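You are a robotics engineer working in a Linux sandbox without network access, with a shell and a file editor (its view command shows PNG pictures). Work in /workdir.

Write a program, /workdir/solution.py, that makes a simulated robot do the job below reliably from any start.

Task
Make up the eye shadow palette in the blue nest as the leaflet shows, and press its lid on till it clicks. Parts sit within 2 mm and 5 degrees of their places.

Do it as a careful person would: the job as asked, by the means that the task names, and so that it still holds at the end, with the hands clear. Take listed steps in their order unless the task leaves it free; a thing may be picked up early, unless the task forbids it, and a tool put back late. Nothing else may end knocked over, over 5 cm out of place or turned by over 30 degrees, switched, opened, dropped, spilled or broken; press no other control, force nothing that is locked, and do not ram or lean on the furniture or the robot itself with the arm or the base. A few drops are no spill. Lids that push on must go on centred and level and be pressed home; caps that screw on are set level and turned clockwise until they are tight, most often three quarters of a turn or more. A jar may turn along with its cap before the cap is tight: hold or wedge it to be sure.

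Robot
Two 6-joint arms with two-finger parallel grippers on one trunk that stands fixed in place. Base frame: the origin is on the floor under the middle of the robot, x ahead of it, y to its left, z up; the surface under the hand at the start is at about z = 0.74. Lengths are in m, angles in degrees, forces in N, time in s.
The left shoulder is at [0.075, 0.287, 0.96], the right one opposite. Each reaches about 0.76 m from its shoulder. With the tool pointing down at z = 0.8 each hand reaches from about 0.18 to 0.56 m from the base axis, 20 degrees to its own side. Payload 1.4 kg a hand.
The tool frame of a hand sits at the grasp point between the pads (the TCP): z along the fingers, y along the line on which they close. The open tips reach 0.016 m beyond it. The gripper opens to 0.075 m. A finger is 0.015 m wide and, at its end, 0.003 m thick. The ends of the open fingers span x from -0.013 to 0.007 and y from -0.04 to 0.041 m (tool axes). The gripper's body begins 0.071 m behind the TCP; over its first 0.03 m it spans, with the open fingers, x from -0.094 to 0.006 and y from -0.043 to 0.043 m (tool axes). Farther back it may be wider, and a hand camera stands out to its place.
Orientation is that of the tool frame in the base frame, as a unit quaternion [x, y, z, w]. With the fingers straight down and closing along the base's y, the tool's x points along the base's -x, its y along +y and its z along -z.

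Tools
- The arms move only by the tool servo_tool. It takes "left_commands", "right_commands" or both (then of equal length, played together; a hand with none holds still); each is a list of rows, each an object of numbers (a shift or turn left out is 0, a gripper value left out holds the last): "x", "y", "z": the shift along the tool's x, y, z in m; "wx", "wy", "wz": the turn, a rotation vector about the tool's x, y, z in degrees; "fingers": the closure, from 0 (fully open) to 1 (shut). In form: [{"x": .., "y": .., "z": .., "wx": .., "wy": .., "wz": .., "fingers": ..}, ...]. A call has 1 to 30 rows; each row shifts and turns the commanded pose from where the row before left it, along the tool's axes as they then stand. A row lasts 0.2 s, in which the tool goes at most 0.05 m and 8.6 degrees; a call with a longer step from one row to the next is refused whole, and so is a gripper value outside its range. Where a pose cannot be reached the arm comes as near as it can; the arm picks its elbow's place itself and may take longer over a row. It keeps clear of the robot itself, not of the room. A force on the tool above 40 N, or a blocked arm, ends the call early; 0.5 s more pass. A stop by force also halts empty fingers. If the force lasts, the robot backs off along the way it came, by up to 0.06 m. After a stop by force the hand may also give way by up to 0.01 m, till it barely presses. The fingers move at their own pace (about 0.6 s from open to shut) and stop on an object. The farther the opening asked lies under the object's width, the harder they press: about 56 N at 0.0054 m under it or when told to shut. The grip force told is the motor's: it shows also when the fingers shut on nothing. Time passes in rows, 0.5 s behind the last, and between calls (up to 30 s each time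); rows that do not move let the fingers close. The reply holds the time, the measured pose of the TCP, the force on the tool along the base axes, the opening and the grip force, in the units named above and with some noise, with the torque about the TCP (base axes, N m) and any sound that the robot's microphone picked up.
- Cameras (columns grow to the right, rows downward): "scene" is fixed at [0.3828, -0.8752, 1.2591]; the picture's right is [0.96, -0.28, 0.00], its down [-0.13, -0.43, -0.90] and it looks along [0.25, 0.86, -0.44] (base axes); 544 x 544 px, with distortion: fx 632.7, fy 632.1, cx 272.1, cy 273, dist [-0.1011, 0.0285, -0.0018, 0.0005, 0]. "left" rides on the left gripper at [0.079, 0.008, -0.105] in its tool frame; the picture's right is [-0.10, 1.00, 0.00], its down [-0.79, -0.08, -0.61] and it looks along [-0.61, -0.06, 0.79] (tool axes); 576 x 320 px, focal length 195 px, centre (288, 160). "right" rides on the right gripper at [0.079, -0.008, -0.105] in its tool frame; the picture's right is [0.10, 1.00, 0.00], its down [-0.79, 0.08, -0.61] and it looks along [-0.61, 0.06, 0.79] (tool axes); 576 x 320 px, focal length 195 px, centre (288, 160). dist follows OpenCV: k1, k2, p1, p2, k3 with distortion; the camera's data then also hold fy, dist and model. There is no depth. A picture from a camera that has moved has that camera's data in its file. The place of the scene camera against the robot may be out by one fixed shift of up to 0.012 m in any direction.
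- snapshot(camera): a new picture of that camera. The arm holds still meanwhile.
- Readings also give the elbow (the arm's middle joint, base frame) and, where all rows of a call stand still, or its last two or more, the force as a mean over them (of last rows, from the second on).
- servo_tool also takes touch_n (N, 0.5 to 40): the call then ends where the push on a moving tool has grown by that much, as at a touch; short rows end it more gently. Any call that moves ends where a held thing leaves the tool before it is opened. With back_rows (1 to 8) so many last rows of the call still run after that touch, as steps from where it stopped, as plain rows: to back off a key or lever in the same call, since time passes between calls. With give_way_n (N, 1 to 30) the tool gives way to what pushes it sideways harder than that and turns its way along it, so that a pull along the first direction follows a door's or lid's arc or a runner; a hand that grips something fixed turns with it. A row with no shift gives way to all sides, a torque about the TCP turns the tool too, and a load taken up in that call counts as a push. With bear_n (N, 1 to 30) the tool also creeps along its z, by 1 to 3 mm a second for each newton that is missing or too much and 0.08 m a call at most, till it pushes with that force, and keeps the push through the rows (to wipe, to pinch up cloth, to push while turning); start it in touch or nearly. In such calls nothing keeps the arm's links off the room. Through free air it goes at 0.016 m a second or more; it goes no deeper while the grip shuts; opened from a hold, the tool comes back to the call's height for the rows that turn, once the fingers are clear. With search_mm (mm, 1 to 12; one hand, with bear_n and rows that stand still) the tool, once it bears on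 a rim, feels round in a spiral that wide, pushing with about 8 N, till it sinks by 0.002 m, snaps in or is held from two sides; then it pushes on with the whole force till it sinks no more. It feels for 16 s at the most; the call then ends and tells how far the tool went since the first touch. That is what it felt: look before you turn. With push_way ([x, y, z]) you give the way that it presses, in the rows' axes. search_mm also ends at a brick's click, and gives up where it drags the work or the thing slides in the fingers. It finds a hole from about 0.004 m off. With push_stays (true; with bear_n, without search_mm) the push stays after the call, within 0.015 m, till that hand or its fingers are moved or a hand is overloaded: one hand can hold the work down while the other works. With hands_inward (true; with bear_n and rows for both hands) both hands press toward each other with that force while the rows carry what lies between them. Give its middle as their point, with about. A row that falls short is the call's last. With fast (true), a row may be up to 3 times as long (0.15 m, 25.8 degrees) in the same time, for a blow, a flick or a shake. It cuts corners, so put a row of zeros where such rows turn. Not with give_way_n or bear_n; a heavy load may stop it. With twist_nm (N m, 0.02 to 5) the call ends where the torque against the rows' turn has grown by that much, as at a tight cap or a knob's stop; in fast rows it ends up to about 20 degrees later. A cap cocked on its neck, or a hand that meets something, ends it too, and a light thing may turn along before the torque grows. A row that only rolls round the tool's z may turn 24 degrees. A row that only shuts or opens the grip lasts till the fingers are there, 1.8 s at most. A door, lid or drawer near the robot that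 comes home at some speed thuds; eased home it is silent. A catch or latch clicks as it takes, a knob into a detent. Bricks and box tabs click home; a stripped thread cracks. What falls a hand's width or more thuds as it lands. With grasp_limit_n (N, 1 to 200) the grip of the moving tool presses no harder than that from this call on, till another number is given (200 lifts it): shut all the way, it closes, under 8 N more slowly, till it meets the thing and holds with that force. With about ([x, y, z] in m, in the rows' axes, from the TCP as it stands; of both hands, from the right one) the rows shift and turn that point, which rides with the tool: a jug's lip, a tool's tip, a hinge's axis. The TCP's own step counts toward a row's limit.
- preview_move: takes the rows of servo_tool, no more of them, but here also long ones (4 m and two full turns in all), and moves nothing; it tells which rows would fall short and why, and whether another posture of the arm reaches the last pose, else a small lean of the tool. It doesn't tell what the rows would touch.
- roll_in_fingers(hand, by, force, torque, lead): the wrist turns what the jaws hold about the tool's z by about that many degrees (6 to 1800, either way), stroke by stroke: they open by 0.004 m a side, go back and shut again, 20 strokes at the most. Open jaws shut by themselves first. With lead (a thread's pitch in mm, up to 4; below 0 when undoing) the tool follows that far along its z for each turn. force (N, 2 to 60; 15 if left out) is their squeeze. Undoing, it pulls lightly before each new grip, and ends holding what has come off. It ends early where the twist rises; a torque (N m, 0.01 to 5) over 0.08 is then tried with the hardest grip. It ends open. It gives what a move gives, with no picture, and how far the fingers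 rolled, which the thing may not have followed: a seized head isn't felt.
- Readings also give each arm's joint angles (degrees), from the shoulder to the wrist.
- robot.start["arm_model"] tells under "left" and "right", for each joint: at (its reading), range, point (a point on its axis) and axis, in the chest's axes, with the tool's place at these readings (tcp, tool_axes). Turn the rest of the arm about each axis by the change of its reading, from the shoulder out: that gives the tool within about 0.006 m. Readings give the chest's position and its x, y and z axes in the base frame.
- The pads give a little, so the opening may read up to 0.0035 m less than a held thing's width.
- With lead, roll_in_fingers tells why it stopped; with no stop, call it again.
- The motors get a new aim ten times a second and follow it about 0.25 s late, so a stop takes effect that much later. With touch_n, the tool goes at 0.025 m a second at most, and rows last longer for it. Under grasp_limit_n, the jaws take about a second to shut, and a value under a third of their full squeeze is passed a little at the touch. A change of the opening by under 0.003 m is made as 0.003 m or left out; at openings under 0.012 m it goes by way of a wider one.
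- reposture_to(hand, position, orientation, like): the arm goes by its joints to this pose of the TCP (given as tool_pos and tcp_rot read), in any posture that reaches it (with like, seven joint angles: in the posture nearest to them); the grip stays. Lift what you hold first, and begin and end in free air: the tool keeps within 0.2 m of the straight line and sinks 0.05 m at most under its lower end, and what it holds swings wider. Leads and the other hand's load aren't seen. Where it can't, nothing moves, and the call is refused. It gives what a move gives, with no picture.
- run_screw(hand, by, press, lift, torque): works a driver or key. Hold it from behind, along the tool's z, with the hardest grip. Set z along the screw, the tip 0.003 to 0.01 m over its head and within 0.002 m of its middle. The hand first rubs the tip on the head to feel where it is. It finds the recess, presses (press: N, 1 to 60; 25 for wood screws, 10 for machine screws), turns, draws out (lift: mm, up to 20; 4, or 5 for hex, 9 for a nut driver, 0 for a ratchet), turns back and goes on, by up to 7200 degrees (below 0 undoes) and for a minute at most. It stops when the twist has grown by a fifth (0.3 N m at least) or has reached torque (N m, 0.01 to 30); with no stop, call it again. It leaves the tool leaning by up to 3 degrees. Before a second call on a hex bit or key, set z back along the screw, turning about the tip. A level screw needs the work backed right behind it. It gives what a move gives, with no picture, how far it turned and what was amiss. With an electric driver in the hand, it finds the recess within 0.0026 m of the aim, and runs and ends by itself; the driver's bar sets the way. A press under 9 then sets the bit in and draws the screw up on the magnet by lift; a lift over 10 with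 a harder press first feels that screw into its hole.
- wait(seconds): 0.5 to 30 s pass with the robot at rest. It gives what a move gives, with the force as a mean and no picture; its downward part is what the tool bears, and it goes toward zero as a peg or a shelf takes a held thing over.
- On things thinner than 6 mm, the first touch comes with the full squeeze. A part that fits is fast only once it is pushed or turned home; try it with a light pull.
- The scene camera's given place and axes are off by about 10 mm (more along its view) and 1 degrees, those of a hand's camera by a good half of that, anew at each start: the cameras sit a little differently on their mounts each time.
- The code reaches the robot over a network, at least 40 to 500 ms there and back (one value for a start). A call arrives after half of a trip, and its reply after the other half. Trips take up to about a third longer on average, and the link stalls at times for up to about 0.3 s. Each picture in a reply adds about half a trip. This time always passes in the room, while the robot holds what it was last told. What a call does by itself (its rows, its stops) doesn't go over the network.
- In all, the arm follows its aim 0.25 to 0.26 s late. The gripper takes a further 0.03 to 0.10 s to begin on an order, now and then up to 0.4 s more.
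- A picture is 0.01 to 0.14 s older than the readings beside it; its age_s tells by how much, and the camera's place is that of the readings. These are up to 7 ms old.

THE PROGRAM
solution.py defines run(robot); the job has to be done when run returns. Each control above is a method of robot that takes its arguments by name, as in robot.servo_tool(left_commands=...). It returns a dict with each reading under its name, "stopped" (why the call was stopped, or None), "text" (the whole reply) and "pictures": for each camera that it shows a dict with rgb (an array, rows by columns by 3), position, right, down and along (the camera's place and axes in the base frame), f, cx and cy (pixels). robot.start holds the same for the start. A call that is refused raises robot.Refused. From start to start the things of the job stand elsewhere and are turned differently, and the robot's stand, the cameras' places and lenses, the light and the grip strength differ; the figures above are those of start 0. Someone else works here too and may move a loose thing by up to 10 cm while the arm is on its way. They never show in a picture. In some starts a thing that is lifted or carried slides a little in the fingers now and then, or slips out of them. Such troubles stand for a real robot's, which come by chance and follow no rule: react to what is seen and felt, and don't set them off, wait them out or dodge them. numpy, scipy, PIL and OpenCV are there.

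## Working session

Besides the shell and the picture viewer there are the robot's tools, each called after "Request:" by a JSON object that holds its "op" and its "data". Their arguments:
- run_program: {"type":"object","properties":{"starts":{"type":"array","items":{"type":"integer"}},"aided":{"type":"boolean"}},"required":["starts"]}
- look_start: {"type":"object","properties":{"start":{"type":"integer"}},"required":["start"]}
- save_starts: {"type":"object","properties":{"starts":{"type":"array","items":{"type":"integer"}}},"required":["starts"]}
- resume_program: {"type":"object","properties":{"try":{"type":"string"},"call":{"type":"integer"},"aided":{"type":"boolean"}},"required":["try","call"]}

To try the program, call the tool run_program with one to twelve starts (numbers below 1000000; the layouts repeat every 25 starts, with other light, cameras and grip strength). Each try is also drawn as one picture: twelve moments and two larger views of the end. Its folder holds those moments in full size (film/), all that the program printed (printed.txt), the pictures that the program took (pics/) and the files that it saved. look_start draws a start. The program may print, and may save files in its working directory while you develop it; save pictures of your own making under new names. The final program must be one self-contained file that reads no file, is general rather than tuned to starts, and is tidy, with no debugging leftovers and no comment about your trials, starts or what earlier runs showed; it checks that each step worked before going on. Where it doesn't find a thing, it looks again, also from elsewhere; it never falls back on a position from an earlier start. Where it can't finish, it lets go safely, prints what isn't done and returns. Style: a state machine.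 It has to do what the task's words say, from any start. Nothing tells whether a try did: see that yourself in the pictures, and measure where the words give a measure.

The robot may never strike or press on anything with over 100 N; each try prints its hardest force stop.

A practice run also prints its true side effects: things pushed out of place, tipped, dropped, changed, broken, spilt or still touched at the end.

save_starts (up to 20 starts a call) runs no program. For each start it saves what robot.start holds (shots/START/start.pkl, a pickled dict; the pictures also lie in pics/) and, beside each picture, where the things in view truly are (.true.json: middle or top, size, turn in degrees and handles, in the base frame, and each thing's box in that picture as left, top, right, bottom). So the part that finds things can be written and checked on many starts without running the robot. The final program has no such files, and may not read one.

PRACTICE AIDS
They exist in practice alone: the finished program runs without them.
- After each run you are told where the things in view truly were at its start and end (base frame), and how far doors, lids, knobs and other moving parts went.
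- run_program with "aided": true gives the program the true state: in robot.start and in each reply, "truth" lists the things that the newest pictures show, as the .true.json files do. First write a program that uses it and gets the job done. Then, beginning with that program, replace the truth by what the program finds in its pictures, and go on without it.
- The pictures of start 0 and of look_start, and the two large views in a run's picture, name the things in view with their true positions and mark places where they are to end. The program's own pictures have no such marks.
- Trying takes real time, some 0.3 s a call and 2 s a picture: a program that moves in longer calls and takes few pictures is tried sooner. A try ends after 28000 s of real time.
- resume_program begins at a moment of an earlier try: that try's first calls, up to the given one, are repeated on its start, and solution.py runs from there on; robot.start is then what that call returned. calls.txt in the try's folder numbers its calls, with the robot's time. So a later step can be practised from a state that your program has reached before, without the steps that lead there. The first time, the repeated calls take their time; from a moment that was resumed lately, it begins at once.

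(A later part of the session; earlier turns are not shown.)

Request:
{"op": "run_program", "data": {"starts": [100,101,104,105,106,107,108,109,110,112,113,114], "aided": true}}

```text
start 100: the program ran to its end; ended at 1042 s after 545 calls; force stops 0; side effects: none; picture: runs/046_start100/film.png
truly, at the start (base frame, m): palette nest middle [0.453, 0.017, 0.748], turned 25.0 degrees; palette case middle [0.41, 0.376, 0.757], turned -88.0 degrees; palette insert middle [0.498, 0.379, 0.757], turned -88.0 degrees; eye shadow pan middle [0.64, -0.218, 0.756], turned -92.0 degrees; eye shadow pan middle [0.638, -0.286, 0.756], turned -92.0 degrees; eye shadow pan middle [0.636, -0.354, 0.756], turned -92.0 degrees; eye shadow pan middle [0.56, -0.216, 0.756], turned -92.0 degrees; eye shadow pan middle [0.558, -0.284, 0.756], turned -92.0 degrees; eye shadow pan middle [0.556, -0.352, 0.756], turned -92.0 degrees; shadow applicator middle [0.473, -0.281, 0.756], turned -92.0 degrees; palette lid middle [0.586, 0.383, 0.757], turned -88.0 degrees; yellow t-shirt middle [0.31, -0.586, 0.775], its own corners (two of the hem, then the upper outer ends) [[0.305, -0.667, 0.742], [0.287, -0.591, 0.741], [0.408, -0.57, 0.741], [0.237, -0.647, 0.743]], the middle of its top edge [0.362, -0.494, 0.742], 17% lying open; first palette tray middle [0.498, 0.379, 0.75], turned -88.0 degrees; second palette tray middle [0.553, -0.284, 0.746], turned -92.0 degrees
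truly, at the end (base frame, m): palette nest middle [0.504, 0.096, 0.748], turned 26.0 degrees; palette case middle [0.5, 0.104, 0.757], turned -154.0 degrees; palette insert middle [0.501, 0.104, 0.761], turned 27.0 degrees; eye shadow pan middle [0.51, 0.116, 0.765], turned -153.0 degrees; eye shadow pan middle [0.44, 0.082, 0.765], turned 27.0 degrees; eye shadow pan middle [0.556, 0.14, 0.765], turned 27.0 degrees; eye shadow pan middle [0.463, 0.093, 0.766], turned 27.0 degrees; eye shadow pan middle [0.533, 0.128, 0.766], turned -153.0 degrees; eye shadow pan middle [0.486, 0.105, 0.765], turned 27.0 degrees; shadow applicator middle [0.507, 0.09, 0.765], turned -153.0 degrees; palette lid middle [0.5, 0.104, 0.767], turned 26.0 degrees; yellow t-shirt middle [0.31, -0.586, 0.775], its own corners (two of the hem, then the upper outer ends) [[0.305, -0.667, 0.742], [0.287, -0.591, 0.741], [0.408, -0.57, 0.741], [0.237, -0.647, 0.743]], the middle of its top edge [0.362, -0.494, 0.742], 17% lying open; first palette tray middle [0.498, 0.379, 0.75], turned -88.0 degrees; second palette tray middle [0.553, -0.284, 0.746], turned -92.0 degrees
The palette is made up, and its lid has clicked.

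start 101: the program ran to its end; ended at 737 s after 399 calls; force stops 0; side effects: none; picture: runs/046_start101/film.png
truly, at the start (base frame, m): palette nest middle [0.409, -0.007, 0.748], turned -50.0 degrees; palette case middle [0.467, 0.409, 0.757], turned -106.0 degrees; palette insert middle [0.552, 0.385, 0.757], turned -106.0 degrees; eye shadow pan middle [0.619, -0.257, 0.756], turned -106.0 degrees; eye shadow pan middle [0.6, -0.322, 0.756], turned -106.0 degrees; eye shadow pan middle [0.581, -0.388, 0.756], turned -106.0 degrees; eye shadow pan middle [0.542, -0.235, 0.756], turned -106.0 degrees; eye shadow pan middle [0.523, -0.301, 0.756], turned -106.0 degrees; eye shadow pan middle [0.505, -0.366, 0.756], turned -106.0 degrees; shadow applicator middle [0.441, -0.277, 0.756], turned -106.0 degrees; palette lid middle [0.636, 0.36, 0.757], turned -106.0 degrees; yellow t-shirt middle [0.31, -0.686, 0.775], its own corners (two of the hem, then the upper outer ends) [[0.305, -0.767, 0.742], [0.287, -0.691, 0.741], [0.408, -0.67, 0.741], [0.237, -0.747, 0.743]], the middle of its top edge [0.362, -0.594, 0.742], 17% lying open; gift box middle [0.19, 0.74, 0.885], turned 0.0 degrees; small parcel middle [0.4, 0.8, 0.9], turned 0.0 degrees; first palette tray middle [0.552, 0.385, 0.75], turned -106.0 degrees; second palette tray middle [0.518, -0.299, 0.746], turned -106.0 degrees
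truly, at the end (base frame, m): palette nest middle [0.409, -0.007, 0.748], turned -50.0 degrees; palette case middle [0.415, -0.003, 0.757], turned 130.0 degrees; palette insert middle [0.415, -0.003, 0.761], turned -50.0 degrees; eye shadow pan middle [0.428, -0.008, 0.765], turned -49.0 degrees; eye shadow pan middle [0.378, 0.052, 0.765], turned -49.0 degrees; eye shadow pan middle [0.462, -0.047, 0.765], turned -49.0 degrees; eye shadow pan middle [0.395, 0.032, 0.765], turned 130.0 degrees; eye shadow pan middle [0.445, -0.027, 0.765], turned 130.0 degrees; eye shadow pan middle [0.412, 0.012, 0.765], turned 131.0 degrees; shadow applicator middle [0.403, -0.012, 0.765], turned 130.0 degrees; palette lid middle [0.415, -0.003, 0.767], turned 130.0 degrees; second palette tray middle [0.519, -0.299, 0.746], turned -106.0 degrees; first palette tray middle [0.552, 0.385, 0.75], turned -106.0 degrees; yellow t-shirt middle [0.31, -0.686, 0.775], its own corners (two of the hem, then the upper outer ends) [[0.305, -0.767, 0.742], [0.287, -0.691, 0.741], [0.408, -0.67, 0.741], [0.237, -0.747, 0.743]], the middle of its top edge [0.362, -0.594, 0.742], 17% lying open; gift box middle [0.19, 0.74, 0.885], turned 0.0 degrees
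truly, parts that move: gift box lid turns from 0 (shut) to 115 (open) degrees: 110 at the start, 110 to 110 on the way, 110 at the end
The palette is made up, and its lid has clicked.

start 104: the program ran to its end; ended at 678 s after 342 calls; force stops 0; side effects: none; picture: runs/046_start104/film.png
truly, at the start (base frame, m): palette nest middle [0.384, -0.093, 0.748], turned -175.0 degrees; palette case middle [0.455, 0.262, 0.757], turned -75.0 degrees; palette insert middle [0.54, 0.284, 0.757], turned -75.0 degrees; eye shadow pan middle [0.607, -0.286, 0.756], turned -80.0 degrees; eye shadow pan middle [0.619, -0.353, 0.756], turned -80.0 degrees; eye shadow pan middle [0.631, -0.42, 0.756], turned -80.0 degrees; eye shadow pan middle [0.529, -0.3, 0.756], turned -80.0 degrees; eye shadow pan middle [0.54, -0.367, 0.756], turned -80.0 degrees; eye shadow pan middle [0.552, -0.434, 0.756], turned -80.0 degrees; shadow applicator middle [0.456, -0.381, 0.756], turned -80.0 degrees; palette lid middle [0.625, 0.307, 0.757], turned -75.0 degrees; yellow t-shirt middle [0.31, -0.736, 0.775], its own corners (two of the hem, then the upper outer ends) [[0.305, -0.817, 0.742], [0.287, -0.741, 0.741], [0.408, -0.72, 0.741], [0.237, -0.797, 0.743]], the middle of its top edge [0.362, -0.644, 0.742], 17% lying open; first palette tray middle [0.54, 0.284, 0.75], turned -75.0 degrees; second palette tray middle [0.535, -0.368, 0.746], turned -80.0 degrees
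truly, at the end (base frame, m): palette nest middle [0.384, -0.093, 0.748], turned -175.0 degrees; palette case middle [0.384, -0.102, 0.757], turned 5.0 degrees; palette insert middle [0.384, -0.101, 0.761], turned -175.0 degrees; eye shadow pan middle [0.371, -0.11, 0.765], turned 4.0 degrees; eye shadow pan middle [0.449, -0.102, 0.765], turned 5.0 degrees; eye shadow pan middle [0.319, -0.114, 0.765], turned 5.0 degrees; eye shadow pan middle [0.423, -0.105, 0.765], turned -175.0 degrees; eye shadow pan middle [0.346, -0.111, 0.765], turned -175.0 degrees; eye shadow pan middle [0.398, -0.107, 0.765], turned 5.0 degrees; shadow applicator middle [0.384, -0.086, 0.765], turned 5.0 degrees; palette lid middle [0.384, -0.102, 0.767], turned 5.0 degrees; second palette tray middle [0.535, -0.368, 0.746], turned -80.0 degrees; gift box middle [0.19, 0.69, 0.885], turned 0.0 degrees; first palette tray middle [0.54, 0.284, 0.75], turned -75.0 degrees; small parcel middle [0.4, 0.75, 0.9], turned 0.0 degrees; yellow t-shirt middle [0.31, -0.736, 0.775], its own corners (two of the hem, then the upper outer ends) [[0.305, -0.817, 0.742], [0.287, -0.741, 0.741], [0.408, -0.72, 0.741], [0.237, -0.797, 0.743]], the middle of its top edge [0.362, -0.644, 0.742], 17% lying open
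truly, parts that move: gift box lid turns from 0 (shut) to 115 (open) degrees: 110 at the start, 110 to 110 on the way, 110 at the end
The palette is made up, and its lid has clicked.

start 105: the program ran to its end; ended at 659 s after 352 calls; force stops 0; side effects: none; picture: runs/046_start105/film.png
truly, at the start (base frame, m): palette nest middle [0.417, 0.009, 0.748], turned 28.0 degrees; palette case middle [0.431, 0.296, 0.757], turned -93.0 degrees; palette insert middle [0.518, 0.291, 0.757], turned -93.0 degrees; eye shadow pan middle [0.614, -0.319, 0.756], turned -108.0 degrees; eye shadow pan middle [0.594, -0.384, 0.756], turned -108.0 degrees; eye shadow pan middle [0.573, -0.449, 0.756], turned -108.0 degrees; eye shadow pan middle [0.538, -0.295, 0.756], turned -108.0 degrees; eye shadow pan middle [0.517, -0.36, 0.756], turned -108.0 degrees; eye shadow pan middle [0.497, -0.425, 0.756], turned -108.0 degrees; shadow applicator middle [0.436, -0.334, 0.756], turned -108.0 degrees; palette lid middle [0.606, 0.286, 0.757], turned -93.0 degrees; yellow t-shirt middle [0.31, -0.686, 0.775], its own corners (two of the hem, then the upper outer ends) [[0.305, -0.767, 0.742], [0.287, -0.691, 0.741], [0.408, -0.67, 0.741], [0.237, -0.747, 0.743]], the middle of its top edge [0.362, -0.594, 0.742], 17% lying open; gift box middle [0.19, 0.74, 0.885], turned 0.0 degrees; first palette tray middle [0.518, 0.291, 0.75], turned -93.0 degrees; second palette tray middle [0.513, -0.358, 0.746], turned -108.0 degrees; small parcel middle [0.4, 0.8, 0.9], turned 0.0 degrees
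truly, at the end (base frame, m): palette nest middle [0.417, 0.009, 0.748], turned 28.0 degrees; palette case middle [0.412, 0.016, 0.757], turned -152.0 degrees; palette insert middle [0.412, 0.016, 0.761], turned 28.0 degrees; eye shadow pan middle [0.42, 0.028, 0.765], turned 28.0 degrees; eye shadow pan middle [0.351, -0.008, 0.765], turned 28.0 degrees; eye shadow pan middle [0.466, 0.053, 0.765], turned 28.0 degrees; eye shadow pan middle [0.374, 0.004, 0.765], turned -153.0 degrees; eye shadow pan middle [0.443, 0.04, 0.765], turned -152.0 degrees; eye shadow pan middle [0.397, 0.016, 0.765], turned -153.0 degrees; shadow applicator middle [0.421, 0.003, 0.765], turned -152.0 degrees; palette lid middle [0.412, 0.016, 0.767], turned 28.0 degrees; second palette tray middle [0.513, -0.358, 0.746], turned -108.0 degrees; first palette tray middle [0.519, 0.291, 0.75], turned -93.0 degrees; yellow t-shirt middle [0.31, -0.686, 0.775], its own corners (two of the hem, then the upper outer ends) [[0.305, -0.767, 0.742], [0.287, -0.691, 0.741], [0.408, -0.67, 0.741], [0.237, -0.747, 0.743]], the middle of its top edge [0.362, -0.594, 0.742], 17% lying open; gift box middle [0.19, 0.74, 0.885], turned 0.0 degrees; small parcel middle [0.4, 0.8, 0.9], turned 0.0 degrees
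The palette is made up, and its lid has clicked.

start 106: the program ran to its end; ended at 920 s after 443 calls; force stops 0; side effects: none; picture: runs/046_start106/film.png
truly, at the start (base frame, m): palette nest middle [0.432, -0.075, 0.748], turned -37.0 degrees; palette case middle [0.485, 0.386, 0.757], turned -106.0 degrees; palette insert middle [0.569, 0.362, 0.757], turned -106.0 degrees; eye shadow pan middle [0.633, -0.311, 0.756], turned -91.0 degrees; eye shadow pan middle [0.631, -0.379, 0.756], turned -91.0 degrees; eye shadow pan middle [0.629, -0.447, 0.756], turned -91.0 degrees; eye shadow pan middle [0.553, -0.309, 0.756], turned -91.0 degrees; eye shadow pan middle [0.551, -0.377, 0.756], turned -91.0 degrees; eye shadow pan middle [0.549, -0.445, 0.756], turned -91.0 degrees; shadow applicator middle [0.466, -0.375, 0.756], turned -91.0 degrees; palette lid middle [0.653, 0.337, 0.757], turned -106.0 degrees; yellow t-shirt middle [0.31, -0.686, 0.775], its own corners (two of the hem, then the upper outer ends) [[0.305, -0.767, 0.742], [0.287, -0.691, 0.741], [0.408, -0.67, 0.741], [0.237, -0.747, 0.743]], the middle of its top edge [0.362, -0.594, 0.742], 17% lying open; gift box middle [0.19, 0.74, 0.885], turned 0.0 degrees; first palette tray middle [0.569, 0.362, 0.75], turned -106.0 degrees; second palette tray middle [0.546, -0.377, 0.746], turned -91.0 degrees; small parcel middle [0.4, 0.8, 0.9], turned 0.0 degrees
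truly, at the end (base frame, m): palette nest middle [0.432, -0.074, 0.748], turned -37.0 degrees; palette case middle [0.438, -0.068, 0.757], turned 143.0 degrees; palette insert middle [0.438, -0.067, 0.761], turned -37.0 degrees; eye shadow pan middle [0.453, -0.07, 0.765], turned -38.0 degrees; eye shadow pan middle [0.39, -0.023, 0.765], turned -37.0 degrees; eye shadow pan middle [0.495, -0.1, 0.765], turned -37.0 degrees; eye shadow pan middle [0.411, -0.038, 0.766], turned 143.0 degrees; eye shadow pan middle [0.473, -0.085, 0.765], turned 143.0 degrees; eye shadow pan middle [0.432, -0.054, 0.765], turned -36.0 degrees; shadow applicator middle [0.428, -0.08, 0.765], turned 143.0 degrees; palette lid middle [0.438, -0.068, 0.767], turned -37.0 degrees; second palette tray middle [0.546, -0.377, 0.746], turned -91.0 degrees; first palette tray middle [0.569, 0.362, 0.75], turned -106.0 degrees; yellow t-shirt middle [0.31, -0.686, 0.775], its own corners (two of the hem, then the upper outer ends) [[0.305, -0.767, 0.742], [0.287, -0.691, 0.741], [0.408, -0.67, 0.741], [0.237, -0.747, 0.743]], the middle of its top edge [0.362, -0.594, 0.742], 17% lying open; gift box middle [0.19, 0.74, 0.885], turned 0.0 degrees; small parcel middle [0.4, 0.8, 0.9], turned 0.0 degrees
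truly, parts that move: gift box lid turns from 0 (shut) to 115 (open) degrees: 110 at the start, 110 to 110 on the way, 110 at the end
The palette is made up, and its lid has clicked.

start 107: the program ran to its end; ended at 782 s after 405 calls; force stops 0; side effects: none; picture: runs/046_start107/film.png
truly, at the start (base frame, m): palette nest middle [0.477, -0.033, 0.748], turned -149.0 degrees; palette case middle [0.438, 0.382, 0.757], turned -103.0 degrees; palette insert middle [0.524, 0.362, 0.757], turned -103.0 degrees; eye shadow pan middle [0.638, -0.249, 0.756], turned -90.0 degrees; eye shadow pan middle [0.638, -0.317, 0.756], turned -90.0 degrees; eye shadow pan middle [0.638, -0.385, 0.756], turned -90.0 degrees; eye shadow pan middle [0.558, -0.249, 0.756], turned -90.0 degrees; eye shadow pan middle [0.558, -0.317, 0.756], turned -90.0 degrees; eye shadow pan middle [0.558, -0.385, 0.756], turned -90.0 degrees; shadow applicator middle [0.473, -0.317, 0.756], turned -90.0 degrees; palette lid middle [0.61, 0.343, 0.757], turned -103.0 degrees; yellow t-shirt middle [0.31, -0.686, 0.775], its own corners (two of the hem, then the upper outer ends) [[0.305, -0.767, 0.742], [0.287, -0.691, 0.741], [0.408, -0.67, 0.741], [0.237, -0.747, 0.743]], the middle of its top edge [0.362, -0.594, 0.742], 17% lying open; first palette tray middle [0.524, 0.362, 0.75], turned -103.0 degrees; second palette tray middle [0.553, -0.317, 0.746], turned -90.0 degrees
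truly, at the end (base frame, m): palette nest middle [0.477, -0.033, 0.748], turned -149.0 degrees; palette case middle [0.482, -0.039, 0.757], turned 31.0 degrees; palette insert middle [0.481, -0.038, 0.761], turned -149.0 degrees; eye shadow pan middle [0.474, -0.051, 0.765], turned 32.0 degrees; eye shadow pan middle [0.541, -0.01, 0.765], turned -149.0 degrees; eye shadow pan middle [0.429, -0.078, 0.765], turned 31.0 degrees; eye shadow pan middle [0.519, -0.023, 0.765], turned 31.0 degrees; eye shadow pan middle [0.452, -0.064, 0.765], turned -149.0 degrees; eye shadow pan middle [0.496, -0.037, 0.765], turned -149.0 degrees; shadow applicator middle [0.473, -0.025, 0.765], turned -149.0 degrees; palette lid middle [0.482, -0.039, 0.767], turned -149.0 degrees; first palette tray middle [0.524, 0.362, 0.75], turned -103.0 degrees; second palette tray middle [0.553, -0.317, 0.746], turned -90.0 degrees; yellow t-shirt middle [0.31, -0.686, 0.775], its own corners (two of the hem, then the upper outer ends) [[0.305, -0.767, 0.742], [0.287, -0.691, 0.741], [0.408, -0.67, 0.741], [0.237, -0.747, 0.743]], the middle of its top edge [0.362, -0.594, 0.742], 17% lying open; small parcel middle [0.4, 0.8, 0.9], turned 0.0 degrees
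The case left the fingers.
The lid left the fingers.
The palette is made up, and its lid has clicked.

start 108: the program ran to its end; ended at 734 s after 383 calls; force stops 0; side effects: none; picture: runs/046_start108/film.png
truly, at the start (base frame, m): palette nest middle [0.448, 0.094, 0.748], turned 156.0 degrees; palette case middle [0.466, 0.357, 0.757], turned -83.0 degrees; palette insert middle [0.553, 0.367, 0.757], turned -83.0 degrees; eye shadow pan middle [0.611, -0.235, 0.756], turned -86.0 degrees; eye shadow pan middle [0.616, -0.303, 0.756], turned -86.0 degrees; eye shadow pan middle [0.62, -0.37, 0.756], turned -86.0 degrees; eye shadow pan middle [0.531, -0.24, 0.756], turned -86.0 degrees; eye shadow pan middle [0.536, -0.308, 0.756], turned -86.0 degrees; eye shadow pan middle [0.54, -0.376, 0.756], turned -86.0 degrees; shadow applicator middle [0.451, -0.313, 0.756], turned -86.0 degrees; palette lid middle [0.641, 0.377, 0.757], turned -83.0 degrees; yellow t-shirt middle [0.31, -0.686, 0.775], its own corners (two of the hem, then the upper outer ends) [[0.305, -0.767, 0.742], [0.287, -0.691, 0.741], [0.408, -0.67, 0.741], [0.237, -0.747, 0.743]], the middle of its top edge [0.362, -0.594, 0.742], 17% lying open; gift box middle [0.19, 0.74, 0.885], turned 0.0 degrees; gift box lid middle [0.19, 0.817, 0.977], turned to 110.0 degrees (shut 0.0, open 115.0); small parcel middle [0.4, 0.8, 0.9], turned 0.0 degrees; second palette tray middle [0.531, -0.308, 0.746], turned -86.0 degrees
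truly, at the end (base frame, m): palette nest middle [0.448, 0.094, 0.748], turned 156.0 degrees; palette case middle [0.445, 0.087, 0.757], turned 156.0 degrees; palette insert middle [0.445, 0.087, 0.761], turned 156.0 degrees; eye shadow pan middle [0.431, 0.086, 0.765], turned -25.0 degrees; eye shadow pan middle [0.502, 0.054, 0.765], turned -24.0 degrees; eye shadow pan middle [0.383, 0.106, 0.765], turned -25.0 degrees; eye shadow pan middle [0.478, 0.064, 0.765], turned 156.0 degrees; eye shadow pan middle [0.407, 0.097, 0.765], turned -24.0 degrees; eye shadow pan middle [0.454, 0.075, 0.765], turned -24.0 degrees; shadow applicator middle [0.451, 0.101, 0.765], turned -24.0 degrees; palette lid middle [0.445, 0.087, 0.767], turned -24.0 degrees; second palette tray middle [0.531, -0.308, 0.746], turned -86.0 degrees; first palette tray middle [0.553, 0.367, 0.75], turned -83.0 degrees; yellow t-shirt middle [0.31, -0.686, 0.775], its own corners (two of the hem, then the upper outer ends) [[0.305, -0.767, 0.742], [0.287, -0.691, 0.741], [0.408, -0.67, 0.741], [0.237, -0.747, 0.743]], the middle of its top edge [0.362, -0.594, 0.742], 17% lying open; gift box middle [0.19, 0.74, 0.885], turned 0.0 degrees; small parcel middle [0.4, 0.8, 0.9], turned 0.0 degrees
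truly, parts that move: gift box lid turns from 0 (shut) to 115 (open) degrees: 110 at the start, 110 to 110 on the way, 110 at the end
The palette is made up, and its lid has clicked.

start 109: the program ran to its end; ended at 999 s after 468 calls; force stops 1, the hardest at 40 N; side effects: none; picture: runs/046_start109/film.png
truly, at the start (base frame, m): palette nest middle [0.472, -0.095, 0.748], turned 131.0 degrees; palette case middle [0.407, 0.196, 0.757], turned -74.0 degrees; palette insert middle [0.492, 0.22, 0.757], turned -74.0 degrees; eye shadow pan middle [0.632, -0.296, 0.756], turned -93.0 degrees; eye shadow pan middle [0.628, -0.364, 0.756], turned -93.0 degrees; eye shadow pan middle [0.624, -0.432, 0.756], turned -93.0 degrees; eye shadow pan middle [0.552, -0.292, 0.756], turned -93.0 degrees; eye shadow pan middle [0.548, -0.36, 0.756], turned -93.0 degrees; eye shadow pan middle [0.544, -0.427, 0.756], turned -93.0 degrees; shadow applicator middle [0.463, -0.354, 0.756], turned -93.0 degrees; palette lid middle [0.577, 0.244, 0.757], turned -74.0 degrees; first palette tray middle [0.492, 0.22, 0.75], turned -74.0 degrees; yellow t-shirt middle [0.31, -0.736, 0.775], its own corners (two of the hem, then the upper outer ends) [[0.305, -0.817, 0.742], [0.287, -0.741, 0.741], [0.408, -0.72, 0.741], [0.237, -0.797, 0.743]], the middle of its top edge [0.362, -0.644, 0.742], 17% lying open; second palette tray middle [0.543, -0.359, 0.746], turned -93.0 degrees
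truly, at the end (base frame, m): palette nest middle [0.471, -0.095, 0.748], turned 131.0 degrees; palette case middle [0.466, -0.101, 0.757], turned -49.0 degrees; palette insert middle [0.467, -0.101, 0.761], turned 131.0 degrees; eye shadow pan middle [0.452, -0.096, 0.765], turned -49.0 degrees; eye shadow pan middle [0.504, -0.154, 0.765], turned -49.0 degrees; eye shadow pan middle [0.418, -0.057, 0.765], turned -49.0 degrees; eye shadow pan middle [0.487, -0.136, 0.765], turned 131.0 degrees; eye shadow pan middle [0.435, -0.076, 0.765], turned -49.0 degrees; eye shadow pan middle [0.47, -0.116, 0.765], turned -49.0 degrees; shadow applicator middle [0.477, -0.091, 0.765], turned -49.0 degrees; palette lid middle [0.466, -0.101, 0.767], turned -49.0 degrees; second palette tray middle [0.543, -0.359, 0.746], turned -93.0 degrees; first palette tray middle [0.492, 0.22, 0.75], turned -74.0 degrees; gift box middle [0.19, 0.69, 0.885], turned 0.0 degrees; small parcel middle [0.4, 0.75, 0.9], turned 0.0 degrees; yellow t-shirt middle [0.31, -0.736, 0.775], its own corners (two of the hem, then the upper outer ends) [[0.305, -0.817, 0.742], [0.287, -0.741, 0.741], [0.408, -0.72, 0.741], [0.237, -0.797, 0.743]], the middle of its top edge [0.362, -0.644, 0.742], 17% lying open
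truly, parts that move: gift box lid turns from 0 (shut) to 115 (open) degrees: 110 at the start, 110 to 110 on the way, 110 at the end
The palette is made up, and its lid has clicked.

start 110: the program ran to its end; ended at 791 s after 379 calls; force stops 0; side effects: none; picture: runs/046_start110/film.png
truly, at the start (base frame, m): palette nest middle [0.413, -0.019, 0.748], turned -42.0 degrees; palette case middle [0.412, 0.249, 0.757], turned -69.0 degrees; palette insert middle [0.494, 0.28, 0.757], turned -69.0 degrees; eye shadow pan middle [0.642, -0.261, 0.756], turned -92.0 degrees; eye shadow pan middle [0.64, -0.329, 0.756], turned -92.0 degrees; eye shadow pan middle [0.637, -0.397, 0.756], turned -92.0 degrees; eye shadow pan middle [0.562, -0.258, 0.756], turned -92.0 degrees; eye shadow pan middle [0.56, -0.326, 0.756], turned -92.0 degrees; eye shadow pan middle [0.557, -0.394, 0.756], turned -92.0 degrees; shadow applicator middle [0.475, -0.323, 0.756], turned -92.0 degrees; palette lid middle [0.577, 0.312, 0.757], turned -69.0 degrees; yellow t-shirt middle [0.31, -0.686, 0.775], its own corners (two of the hem, then the upper outer ends) [[0.305, -0.767, 0.742], [0.287, -0.691, 0.741], [0.408, -0.67, 0.741], [0.237, -0.747, 0.743]], the middle of its top edge [0.362, -0.594, 0.742], 17% lying open; first palette tray middle [0.494, 0.28, 0.75], turned -69.0 degrees; second palette tray middle [0.555, -0.326, 0.746], turned -92.0 degrees
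truly, at the end (base frame, m): palette nest middle [0.413, -0.019, 0.748], turned -42.0 degrees; palette case middle [0.419, -0.014, 0.757], turned -42.0 degrees; palette insert middle [0.419, -0.014, 0.761], turned -42.0 degrees; eye shadow pan middle [0.434, -0.018, 0.765], turned -42.0 degrees; eye shadow pan middle [0.375, 0.034, 0.765], turned -42.0 degrees; eye shadow pan middle [0.473, -0.052, 0.765], turned -41.0 degrees; eye shadow pan middle [0.395, 0.017, 0.765], turned 138.0 degrees; eye shadow pan middle [0.453, -0.035, 0.765], turned 138.0 degrees; eye shadow pan middle [0.414, 0.0, 0.765], turned 139.0 degrees; shadow applicator middle [0.41, -0.026, 0.765], turned 138.0 degrees; palette lid middle [0.419, -0.014, 0.767], turned 138.0 degrees; first palette tray middle [0.494, 0.28, 0.75], turned -69.0 degrees; second palette tray middle [0.555, -0.326, 0.746], turned -92.0 degrees; yellow t-shirt middle [0.31, -0.686, 0.775], its own corners (two of the hem, then the upper outer ends) [[0.305, -0.767, 0.742], [0.287, -0.691, 0.741], [0.408, -0.67, 0.741], [0.237, -0.747, 0.743]], the middle of its top edge [0.362, -0.594, 0.742], 17% lying open; small parcel middle [0.4, 0.8, 0.9], turned 0.0 degrees
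truly, parts that move: gift box lid turns from 0 (shut) to 115 (open) degrees: 110 at the start, 110 to 110 on the way, 110 at the end
The palette is made up, and its lid has clicked.

start 112: the program ran to its end; ended at 875 s after 415 calls; force stops 0; side effects: none; picture: runs/046_start112/film.png
truly, at the start (base frame, m): palette nest middle [0.451, -0.094, 0.748], turned 67.0 degrees; palette case middle [0.48, 0.265, 0.757], turned -112.0 degrees; palette insert middle [0.562, 0.231, 0.757], turned -112.0 degrees; eye shadow pan middle [0.6, -0.334, 0.756], turned -84.0 degrees; eye shadow pan middle [0.607, -0.402, 0.756], turned -84.0 degrees; eye shadow pan middle [0.615, -0.469, 0.756], turned -84.0 degrees; eye shadow pan middle [0.52, -0.343, 0.756], turned -84.0 degrees; eye shadow pan middle [0.528, -0.41, 0.756], turned -84.0 degrees; eye shadow pan middle [0.535, -0.478, 0.756], turned -84.0 degrees; shadow applicator middle [0.443, -0.42, 0.756], turned -84.0 degrees; palette lid middle [0.643, 0.198, 0.757], turned -112.0 degrees; yellow t-shirt middle [0.31, -0.736, 0.775], its own corners (two of the hem, then the upper outer ends) [[0.305, -0.817, 0.742], [0.287, -0.741, 0.741], [0.408, -0.72, 0.741], [0.237, -0.797, 0.743]], the middle of its top edge [0.362, -0.644, 0.742], 17% lying open; gift box middle [0.19, 0.69, 0.885], turned 0.0 degrees; small parcel middle [0.4, 0.75, 0.9], turned 0.0 degrees; gift box lid middle [0.19, 0.767, 0.977], turned to 110.0 degrees (shut 0.0, open 115.0); second palette tray middle [0.523, -0.411, 0.746], turned -84.0 degrees
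truly, at the end (base frame, m): palette nest middle [0.451, -0.094, 0.748], turned 67.0 degrees; palette case middle [0.443, -0.091, 0.757], turned -113.0 degrees; palette insert middle [0.443, -0.091, 0.761], turned 67.0 degrees; eye shadow pan middle [0.442, -0.076, 0.765], turned -113.0 degrees; eye shadow pan middle [0.411, -0.148, 0.765], turned -113.0 degrees; eye shadow pan middle [0.462, -0.028, 0.765], turned -113.0 degrees; eye shadow pan middle [0.422, -0.124, 0.765], turned -113.0 degrees; eye shadow pan middle [0.452, -0.052, 0.765], turned 67.0 degrees; eye shadow pan middle [0.432, -0.1, 0.765], turned 67.0 degrees; shadow applicator middle [0.457, -0.098, 0.765], turned 67.0 degrees; palette lid middle [0.443, -0.091, 0.767], turned -113.0 degrees; second palette tray middle [0.523, -0.411, 0.746], turned -84.0 degrees; first palette tray middle [0.562, 0.231, 0.75], turned -112.0 degrees; small parcel middle [0.4, 0.75, 0.9], turned 0.0 degrees; yellow t-shirt middle [0.31, -0.736, 0.775], its own corners (two of the hem, then the upper outer ends) [[0.305, -0.817, 0.742], [0.287, -0.741, 0.741], [0.408, -0.72, 0.741], [0.237, -0.797, 0.743]], the middle of its top edge [0.362, -0.644, 0.742], 17% lying open
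truly, parts that move: gift box lid turns from 0 (shut) to 115 (open) degrees: 110 at the start, 110 to 110 on the way, 110 at the end
The palette is made up, and its lid has clicked.

start 113: the program ran to its end; ended at 703 s after 346 calls; force stops 0; side effects: none; picture: runs/046_start113/film.png
truly, at the start (base frame, m): palette nest middle [0.399, 0.009, 0.748], turned -139.0 degrees; palette case middle [0.424, 0.363, 0.757], turned -97.0 degrees; palette insert middle [0.511, 0.352, 0.757], turned -97.0 degrees; eye shadow pan middle [0.576, -0.248, 0.756], turned -89.0 degrees; eye shadow pan middle [0.578, -0.316, 0.756], turned -89.0 degrees; eye shadow pan middle [0.58, -0.384, 0.756], turned -89.0 degrees; eye shadow pan middle [0.496, -0.25, 0.756], turned -89.0 degrees; eye shadow pan middle [0.498, -0.318, 0.756], turned -89.0 degrees; eye shadow pan middle [0.5, -0.386, 0.756], turned -89.0 degrees; shadow applicator middle [0.413, -0.32, 0.756], turned -89.0 degrees; palette lid middle [0.598, 0.341, 0.757], turned -97.0 degrees; yellow t-shirt middle [0.31, -0.686, 0.775], its own corners (two of the hem, then the upper outer ends) [[0.305, -0.767, 0.742], [0.287, -0.691, 0.741], [0.408, -0.67, 0.741], [0.237, -0.747, 0.743]], the middle of its top edge [0.362, -0.594, 0.742], 17% lying open; second palette tray middle [0.493, -0.318, 0.746], turned -89.0 degrees; first palette tray middle [0.511, 0.352, 0.75], turned -97.0 degrees
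truly, at the end (base frame, m): palette nest middle [0.399, 0.009, 0.748], turned -139.0 degrees; palette case middle [0.406, 0.003, 0.757], turned 41.0 degrees; palette insert middle [0.405, 0.003, 0.761], turned -139.0 degrees; eye shadow pan middle [0.4, -0.011, 0.765], turned 40.0 degrees; eye shadow pan middle [0.459, 0.039, 0.765], turned 41.0 degrees; eye shadow pan middle [0.361, -0.045, 0.765], turned -140.0 degrees; eye shadow pan middle [0.439, 0.023, 0.765], turned -139.0 degrees; eye shadow pan middle [0.381, -0.027, 0.765], turned -139.0 degrees; eye shadow pan middle [0.42, 0.006, 0.765], turned -139.0 degrees; shadow applicator middle [0.396, 0.016, 0.765], turned -139.0 degrees; palette lid middle [0.406, 0.003, 0.767], turned 41.0 degrees; second palette tray middle [0.493, -0.318, 0.746], turned -89.0 degrees; first palette tray middle [0.511, 0.352, 0.75], turned -97.0 degrees; yellow t-shirt middle [0.31, -0.686, 0.775], its own corners (two of the hem, then the upper outer ends) [[0.305, -0.767, 0.742], [0.287, -0.691, 0.741], [0.408, -0.67, 0.741], [0.237, -0.747, 0.743]], the middle of its top edge [0.362, -0.594, 0.742], 17% lying open; gift box middle [0.19, 0.74, 0.885], turned 0.0 degrees; small parcel middle [0.4, 0.8, 0.9], turned 0.0 degrees
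truly, parts that move: gift box lid turns from 0 (shut) to 115 (open) degrees: 110 at the start, 110 to 110 on the way, 110 at the end
The palette is made up, and its lid has clicked.

start 114: the program ran to its end; ended at 792 s after 386 calls; force stops 0; side effects: none; picture: runs/046_start114/film.png
truly, at the start (base frame, m): palette nest middle [0.428, 0.058, 0.748], turned 27.0 degrees; palette case middle [0.464, 0.359, 0.757], turned -81.0 degrees; palette insert middle [0.551, 0.373, 0.757], turned -81.0 degrees; eye shadow pan middle [0.633, -0.316, 0.756], turned -103.0 degrees; eye shadow pan middle [0.618, -0.383, 0.756], turned -103.0 degrees; eye shadow pan middle [0.603, -0.449, 0.756], turned -103.0 degrees; eye shadow pan middle [0.554, -0.299, 0.756], turned -103.0 degrees; eye shadow pan middle [0.54, -0.365, 0.756], turned -103.0 degrees; eye shadow pan middle [0.525, -0.431, 0.756], turned -103.0 degrees; shadow applicator middle [0.457, -0.346, 0.756], turned -103.0 degrees; palette lid middle [0.638, 0.386, 0.757], turned -81.0 degrees; yellow t-shirt middle [0.31, -0.686, 0.775], its own corners (two of the hem, then the upper outer ends) [[0.305, -0.767, 0.742], [0.287, -0.691, 0.741], [0.408, -0.67, 0.741], [0.237, -0.747, 0.743]], the middle of its top edge [0.362, -0.594, 0.742], 17% lying open; second palette tray middle [0.535, -0.364, 0.746], turned -103.0 degrees; first palette tray middle [0.551, 0.373, 0.75], turned -81.0 degrees
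truly, at the end (base frame, m): palette nest middle [0.428, 0.058, 0.748], turned 27.0 degrees; palette case middle [0.424, 0.064, 0.757], turned -153.0 degrees; palette insert middle [0.424, 0.064, 0.761], turned 28.0 degrees; eye shadow pan middle [0.432, 0.076, 0.765], turned 28.0 degrees; eye shadow pan middle [0.363, 0.04, 0.765], turned 28.0 degrees; eye shadow pan middle [0.478, 0.101, 0.765], turned 28.0 degrees; eye shadow pan middle [0.386, 0.052, 0.765], turned -152.0 degrees; eye shadow pan middle [0.454, 0.088, 0.765], turned 28.0 degrees; eye shadow pan middle [0.408, 0.064, 0.765], turned 28.0 degrees; shadow applicator middle [0.43, 0.05, 0.765], turned 27.0 degrees; palette lid middle [0.424, 0.064, 0.767], turned 28.0 degrees; second palette tray middle [0.535, -0.364, 0.746], turned -103.0 degrees; first palette tray middle [0.551, 0.373, 0.75], turned -81.0 degrees; yellow t-shirt middle [0.31, -0.686, 0.775], its own corners (two of the hem, then the upper outer ends) [[0.305, -0.767, 0.742], [0.287, -0.691, 0.741], [0.408, -0.67, 0.741], [0.237, -0.747, 0.743]], the middle of its top edge [0.362, -0.594, 0.742], 17% lying open; gift box middle [0.19, 0.74, 0.885], turned 0.0 degrees; small parcel middle [0.4, 0.8, 0.9], turned 0.0 degrees
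The palette is made up, and its lid has clicked.
```

```bash
cd /workdir; python dev/stat.py 046 | cut -c1-170; grep -B5 -A3 STOP runs/046_start109/dev.txt | cut -c1-160; grep -B4 -A3 "left the fingers" runs/046_start107/dev.txt | cut -c1-160
```

```text
046_start100 None:S4 case: inse:S1 crea:o5d2 pink:A2o3g2P1d2 gold:A2o3g2P1d3 brow:A2o3g2P1d2 purp:A2o2g2P1d2 gree:A2o3g2P1d2 appl:S1A2o3g2P1d2 lid:A2o7g2P1d20I2 None:
      The palette is made up, and its lid has clicked.
046_start101 None:S4 case: inse:S1o2 crea:S1A3o4g3P1d2I2 pink:o4d2 gold:o2d2 brow: purp:d2 gree:o6g3d4 appl: lid:A2o2g2P1d5 None:
      The palette is made up, and its lid has clicked.
046_start104 None:S4 case:d2 inse:d2 crea:o3g2 pink: gold:S1d2 brow:o2 purp:o2 gree:o5g3 appl:S1 lid:o2d3 None:
      The palette is made up, and its lid has clicked.
046_start105 None:S4 case: inse:S1 crea:o2d2 pink: gold:o2g2d2 brow: purp:o3g2 gree:A2o4g2P1 appl:S1d2 lid: None:
      The palette is made up, and its lid has clicked.
046_start106 None:S3 case:o2d3 inse:S1A2o3g2P1 crea:d2 pink:o2d2 gold:o4 brow:o4g3d3 purp:d2 gree:S2A10o5 appl:S1d2 lid:A2o8g3P1d2 None:
      STOP 294 stopped in row 10 (right hand): the arm was blocked (hand on somet
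      The palette is made up, and its lid has clicked.
046_start107 None:S4 case:A2o2g2 inse:S1d2 crea:A2o9g3P1d3 pink:o3d4 gold:o3 brow:o2d2 purp:o2d3 gree:o2 appl:S1d2 lid:A2o4g2d2 None:
      STOP 32 stopped in row 1 (left hand): the held thing left the tool; the com
      The case left the fingers.
      STOP 364 stopped in row 9 (left hand): the held thing left the tool; the co
      The lid left the fingers.
      The palette is made up, and its lid has clicked.
046_start108 None:S4 case: inse:S1o2 crea: pink:A2o3g2P1 gold:o2 brow:o3 purp: gree:o2 appl:S1A2o3g2P1 lid:A2o3g2P1d3 None:
      The palette is made up, and its lid has clicked.
046_start109 None:S3 case: inse:A2o3g2P1 crea:S2A3o4 pink:d2 gold: brow:S1A2o2 purp:o3 gree: appl: lid:A2o3g2P1d20I2 None:
      STOP 218 stopped in row 11 (left hand): the force on the tool passed its li
      The palette is made up, and its lid has clicked.
046_start110 None:S4 case: inse:S1 crea:o6 pink:o2 gold:o3d2 brow:o6g3d2 purp:d2 gree: appl:S1 lid:d2 None:
      The palette is made up, and its lid has clicked.
046_start112 None:S2 case: inse:S1o3d2 crea:o5g2 pink:d3 gold:o2d2 brow: purp: gree:o2d4 appl:S1 lid:S1A4o5g3P2d22I2 None:
      The palette is made up, and its lid has clicked.
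046_start113 None:S4 case: inse:d2 crea:o3d4 pink:o2g2d2 gold:S1o2d2 brow:d5 purp:o3d3 gree:o2d2 appl:S1 lid: None:
      The palette is made up, and its lid has clicked.
046_start114 None:S4 case: inse: crea:o2 pink:o2d3 gold:o2 brow:o2d2 purp:S1A2o2g2P1 gree:A2o4g2P1 appl:S1o2 lid:A2o4g2P1d4 None:
      The palette is made up, and its lid has clicked.
  lies  gold [-0.3  0.9 -1.   0.3  1.6 -0.5]
  lies  gold [-0.3  0.9 -1.   0.3  1.6 -0.5]
  plan left 2 False 0 0 [ 344. -120.]
[approach brown c211 p87]
  hover [ 28.5 -17.5 -44.8] [ 1.7  4.2  2.1 -3.5  3.7 -1.1]
   STOP 218 stopped in row 11 (left hand): the force on the tool passed its limit at 40 N (the readings are from after the stop); the commanded pose is now the 
  hover [ 37.5 -18.4 -58.8] [0. 0. 0. 0. 0. 0.]
[search brown c219 p90]
  plan right 25 True -90 22 [445.5 -93.9]
  rise [ 0.8  0.6 -0.5]
[bring case c31 p13]
  border 0.0
   STOP 32 stopped in row 1 (left hand): the held thing left the tool; the commanded pose is now the measured one
The case left the fingers.
  plan left 9 True 0 8 [477.  -49.2]
[approach case c36 p14]
  hover [-0.9  0.1 -3.3] [-0.2  0.2  0.4 -0.6 -0.   0.1]
--
[grasp lid c360 p143]
  width 55.2 34.9
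  rise [-0.8  0.6 -0.5]
   STOP 364 stopped in row 9 (left hand): the held thing left the tool; the commanded pose is now the measured one
The lid left the fingers.
  plan left 24 True -179 9 [477.  -45.2]
[approach lid c369 p144]
  hover [ 1.7  0.7 -3.4] [-0.1  0.1  0.5 -0.5 -0.1  0.1]
```

```bash
cd /workdir && for s in 100 109 112; do echo == $s; awk '/^\[(approach|search) lid/{f=1} f' runs/046_start$s/dev.txt | grep -v -e hover -e '  off' -e 'over ' -e border | cut -c1-100 | head -60; done
```

```text
== 100
[search lid c434 p168]
  plan left 3 True 180 0 [491.6 105.9]
[approach lid c436 p169]
[grasp lid c449 p175]
  width 55.5 28.0
  rise [ 1.5 -0.6  0.8]
[bring lid c454 p176]
  in hand [ 0.   0.4  1.2  1.1 -0.   0.1]
  down  [-0.2 -0.9  3.6  0.1 -0.6  0.1] 4.6 [0. 0. 0.]
  down  [-0.3 -1.3  4.2 -1.3 -0.2  0. ] 5.1 [-0.3  0.7  0. ]
  down  [ 1.6  0.3  4.1  0.4 -0.4  0.1] 5.0 [-0.3  1.2 -0. ]
  down  [-0.1 -0.   1.9 -0.7 -0.6 -0.2] 3.1 [-0.3  1.2 -0. ]
  down  [-0.  -1.   4.2 -0.3 -0.5 -0.1] 5.2 [-0.5  1.1  0. ]
  down  [-0.7 -1.   4.5 -1.2 -0.2  0. ] 5.5 [-0.5  1.4  0. ]
  down  [-0.  -0.2  4.8  0.2 -0.6  0.2] 5.9 [-0.3  1.7  0. ]
  down  [-0.4 -1.   5.  -0.5 -0.5  0.1] 6.0 [-0.2  1.8 -0. ]
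  down  [-0.6 -0.8  5.  -0.4 -0.6 -0.1] 6.1 [-0.3  1.9 -0.1]
  down  [-0.9  0.   2.1 -0.5 -0.2 -0.1] 2.7 [-0.   2.1  0. ]
  down  [ 1.2  0.9  4.9 -0.6 -0.5 -0.1] 5.9 [ 0.4  1.9 -0. ]
  down  [-0.7  0.4  2.8 -0.9 -0.5  0.4] 3.9 [0.4 1.9 0. ]
  down  [-0.6  0.2  2.7 -1.  -0.5  0.1] 3.9 [ 0.5  1.7 -0.1]
  down  [-0.4  0.6  5.4 -0.6 -0.6  0.1] 6.6 [ 0.6  1.5 -0.1]
  down  [-0.1  0.3  5.4 -0.6 -0.7  0. ] 6.7 [ 0.6  1.3 -0.1]
  down  [-0.5  0.3  5.4 -0.7 -0.6  0. ] 6.6 [ 0.6  1.3 -0.1]
[put_aside lid c490 p194]
  spot [ 344. -120.] 30
[inspect lid c497 p196]
  lies  cream [-0.7  0.6 -1.   0.3 -0.5 -0.1]
  lies  pink [-0.6  1.2 -0.2  0.2  0.6 -0.4]
  lies  gold [-0.3  1.2 -0.1  0.1 -0.4  0.2]
  lies  brown [-0.4  1.4  0.1  0.3  0.1  0. ]
  lies  purple [-0.3  1.1 -0.7 -0.3  0.7  0.1]
  lies  green [-0.7  1.1 -0.5 -0.3  0.8 -0.4]
  lies  cream [-0.7  0.6 -1.   0.2 -0.7 -0. ]
  lies  pink [-0.5  1.2 -0.1  0.4  0.7 -0.4]
  lies  gold [-0.3  1.2 -0.1  0.3 -0.4  0.3]
  lies  brown [-0.4  1.4  0.1  0.4  0.1  0. ]
  lies  purple [-0.3  1.1 -0.7 -0.2  0.8  0.3]
  lies  green [-0.6  1.1 -0.5 -0.4  0.8 -0.4]
  lies  applicator [ 0.7 -0.2 -1.3  0.5 -0.5  0.2]
  plan left 0 True 180 0 [489.9 106.5]
[approach lid c504 p200]
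[grasp lid c515 p205]
  width 55.5 26.8
  rise [-0.4 -0.3  0.3]
[bring lid c520 p206]
  in hand [ 0.   0.2  0.5  0.4 -0.2 -0.1]
  down  [-0.5 -0.4  4.3 -1.1 -0.5  0.1] 5.5 [0. 0. 0.]
  down  [-0.9  1.1  2.  -1.  -0.2  0.3] 2.8 [ 0.2  0.3 -0.1]
  down  [-0.5  0.7  1.8 -1.3 -0.3 -0.1] 2.9 [ 0.2  0.1 -0.2]
  down  [-0.8  1.   1.6 -0.3 -0.3  0.2] 2.2 [ 0.3  0.  -0.1]
[inspect lid c536 p213]
  lies  lid [-0.5  0.7  1.  -1.  -0.3  0.1]
  lies  lid [-0.5  0.7  1.  -1.  -0.3  0.1]
[press None c537 p214]
   SOUND 541 heard: snap
The palette is made up, and its lid has clicked.
[finish None c544 p215]
== 109
[approach lid c365 p152]
[grasp lid c375 p156]
  width 55.0 28.9
  rise [ 0.8  0.4 -1.2]
[bring lid c380 p157]
  in hand [-0.6 -0.  -0.1 -0.2 -0.2 -0.1]
  down  [-0.7 -0.2  1.7 -0.1  0.4  0.1] 2.4 [0. 0. 0.]
  down  [-0.2 -0.9  4.5 -0.1  0.6  0.1] 5.6 [ 0.8  0.6 -0.1]
  down  [-0.8 -1.8  4.5 -0.6  0.7  0.1] 5.8 [ 0.8  0.6 -0.1]
  down  [ 0.  -0.2  1.9 -0.2  0.6 -0.1] 2.9 [ 1.   0.9 -0.1]
  down  [ 1.  -0.5  4.7 -1.   0.6 -0.1] 6.1 [ 1.   1.1 -0.1]
  down  [-0.3  0.8  4.3 -0.3  0.9 -0.2] 5.7 [ 0.7  1.3 -0. ]
  down  [-0.1  0.1  2.  -0.1  0.6 -0.1] 2.9 [0.9 1.1 0. ]
  down  [ 1.1 -1.2  4.7 -0.3  0.7  0.1] 5.9 [0.7 1.1 0.1]
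  down  [-0.1 -0.9  4.6 -0.7  0.6 -0. ] 5.8 [0.5 1.3 0.1]
  down  [ 0.3 -0.1  2.  -0.2  0.6  0.3] 3.1 [0.4 1.4 0.1]
  down  [ 0.2  0.   2.2 -0.2  0.8  0. ] 3.6 [ 0.4  1.4 -0. ]
  down  [-0.5 -0.1  2.2 -0.5  0.9  0.1] 3.8 [ 0.2  1.3 -0. ]
  down  [-0.1  0.1  2.1 -0.7  0.6  0. ] 3.4 [ 0.3  1.3 -0. ]
  down  [-0.7  0.1  2.2 -0.7  0.8  0. ] 3.7 [ 0.4  1.2 -0.1]
  down  [-0.3  0.2  2.4 -0.9  1.  -0.2] 4.4 [ 0.5  1.2 -0.1]
  down  [ 0.2  1.8  3.6 -0.3  0.7 -0.2] 4.7 [ 0.8  1.2 -0. ]
[put_aside lid c420 p177]
  spot [ 312. -120.] 120
[inspect lid c426 p179]
  lies  cream [ 0.7  0.2 -0.5  0.1  0.1  0.1]
  lies  pink [-0.1  0.3 -0.3 -0.3 -0.9  0.5]
  lies  gold [-0.2  0.6 -0.9 -0.3 -1.4  0.2]
  lies  brown [ 0.7  1.1 -0.7 -0.7  1.  -0.5]
  lies  purple [ 0.7  0.5 -0.5  0.   0.4 -0.7]
  lies  green [ 0.9  0.9 -0.7  0.2  0.6 -0.3]
  lies  applicator [ 0.9 -0.5 -1.   1.3 -0.9  0.2]
  lies  cream [ 0.7  0.2 -0.5  0.1  0.1  0.1]
  lies  pink [-0.1  0.3 -0.3 -0.3 -0.9  0.5]
  lies  gold [-0.2  0.6 -0.8 -0.3 -1.4  0.2]
  lies  brown [ 0.7  1.1 -0.6 -0.7  1.  -0.5]
  lies  purple [ 0.7  0.5 -0.4  0.1  0.4 -0.7]
  lies  green [ 0.9  0.9 -0.6  0.3  0.6 -0.3]
  lies  applicator [ 0.9 -0.5 -0.9  1.3 -0.9  0.2]
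  plan right 0 True 0 0 [458.8 -97.5]
[approach lid c429 p181]
[grasp lid c437 p184]
  width 55.4 29.5
  rise [ 0.6 -0.4 -0.1]
[bring lid c442 p185]
  in hand [ 0.1 -0.1  0.9 -0.8 -0.8 -0. ]
  down  [-0.8 -0.6  4.2 -0.2  0.2 -0. ] 4.6 [0. 0. 0.]
  down  [-0.7  1.6  3.9 -0.2  0.1 -0.1] 4.2 [0.4 0.3 0.1]
  down  [-0.7  0.2  1.8 -1.9  0.1  0.2] 2.9 [ 0.7 -0.3  0.1]
  down  [ 0.  -0.1  1.7  0.9  0.  -0.1] 2.3 [ 0.7 -0.3  0. ]
[inspect lid c456 p191]
  lies  lid [-0.2  0.   2.5  0.1  0.9 -0.2]
  lies  lid [ 0.2  0.1  1.4 -0.1  0.4 -0.2]
  lies  lid [ 0.2  0.1  1.4 -0.1  0.4 -0.2]
[press None c459 p193]
   SOUND 464 heard: snap
The palette is made up, and its lid has clicked.
[finish None c467 p194]
== 112
[search lid c283 p112]
  plan left 86 False -178 16 [344.   0.]
[approach lid c288 p114]
[grasp lid c295 p117]
  width 55.9 46.5
  rise [2.  0.4 0.5]
[put_aside lid c300 p118]
  spot [344.   0.] 60
  plan right 0 True 0 0 [438.7 -88.7]
[approach lid c306 p120]
[grasp lid c314 p123]
  width 55.2 35.1
  rise [-1.  -0.7  0.4]
[bring lid c319 p124]
  in hand [-1.4 -0.6  0.5 -1.9  0.2  0.5]
  down  [-0.4  0.2  2.  -0.9  0.9 -0.1] 3.8 [0. 0. 0.]
  down  [-0.2 -1.4  4.1  2.   0.7 -0. ] 6.1 [ 0.2 -0.2 -0.1]
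  down  [-0.9 -0.   2.4  0.4  0.6 -0.1] 3.6 [ 0.4  0.2 -0. ]
  down  [-0.8  0.9  3.1  2.1  0.6  0. ] 5.0 [0.5 0.  0.1]
  down  [-2.4 -0.5  3.6 -1.3 -0.6 -0. ] 5.1 [ 0.9 -0.3  0.1]
  down  [ 0.7 -0.6  3.9 -0.7  1.8  0. ] 6.9 [ 1.6 -0.3  0. ]
  down  [-0.5 -0.3  2.2 -0.1  0.9  0. ] 3.5 [1.6 0.2 0. ]
  down  [ 0.8 -0.6  3.9  1.7  1.8  0.1] 7.4 [1.7 0.2 0. ]
  down  [-0.4 -0.1  3.5 -1.5 -0.4  0.1] 4.8 [1.4 0.3 0. ]
  down  [ 2.4  1.1  4.6 -1.9  0.8  0.1] 6.7 [ 1.5  0.1 -0.1]
  down  [ 0.2 -0.9  1.2  0.1  1.  -0. ] 2.7 [ 1.1 -0.1 -0.1]
  down  [-0.7 -0.3  3.  -0.3 -0.8  0. ] 4.3 [ 1.1  0.2 -0.1]
  down  [-0.9 -0.5  1.6  0.1  0.8 -0.1] 2.9 [ 1.   0.4 -0.1]
  down  [-0.6 -0.1  2.2  0.2  0.1  0.2] 2.5 [ 1.3  0.6 -0.1]
  down  [ 1.2 -0.9  4.7 -0.1 -0.1  0.2] 5.0 [ 1.2  0.4 -0.1]
  down  [ 0.4 -0.5  2.   0.1  0.4  0.1] 2.6 [ 1.1  0.7 -0.2]
[put_aside lid c355 p142]
  spot [344.   0.] 60
[inspect lid c361 p144]
  lies  cream [ 0.6  1.1 -1.   1.5 -1.8 -1.2]
  lies  pink [ 0.5  1.2 -1.1 -0.3  0.2 -0.1]
  lies  gold [ 0.5  0.8 -0.9 -0.6 -0.4  0. ]
  lies  brown [ 0.3  0.8 -0.8  0.4 -0.3 -0.2]
  lies  purple [ 0.5  0.9 -0.9  0.1  0.2 -0.2]
  lies  green [ 0.7  0.9 -0.8  0.1  0.8  0.2]
  lies  applicator [-0.6  0.3 -0.5  0.8  0.   0.3]
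  lies  cream [ 0.6  1.1 -1.   1.5 -1.8 -1.2]
  lies  pink [ 0.5  1.1 -1.1 -0.3  0.2 -0.1]
  lies  gold [ 0.5  0.8 -0.8 -0.6 -0.4  0. ]
  lies  brown [ 0.3  0.8 -0.7  0.4 -0.3 -0.2]
  lies  purple [ 0.5  0.9 -0.7  0.1  0.2 -0.2]
  lies  green [ 0.6  0.9 -0.6  0.1  0.8  0.2]
  lies  applicator [-0.7  0.3 -0.4  0.8  0.   0.3]
  plan right 0 True 0 0 [437.9 -87.9]
[approach lid c366 p147]
[search lid c373 p150]
  plan right 5 True 0 0 [438.3 -87.8]
[approach lid c375 p151]
[grasp lid c384 p155]
  width 55.2 35.4
  rise [-0.1  0.7 -0.9]
[bring lid c389 p156]
  in hand [-0.2 -0.4 -0.8 -1.3  0.3 -0.3]
  down  [ 0.1 -0.8  4.9 -0.7  0.4 -0.3] 5.9 [0. 0. 0.]
  down  [ 0.5 -0.4  3.2 -0.4 -0.9 -0. ] 4.7 [0.1 0.7 0.1]
```

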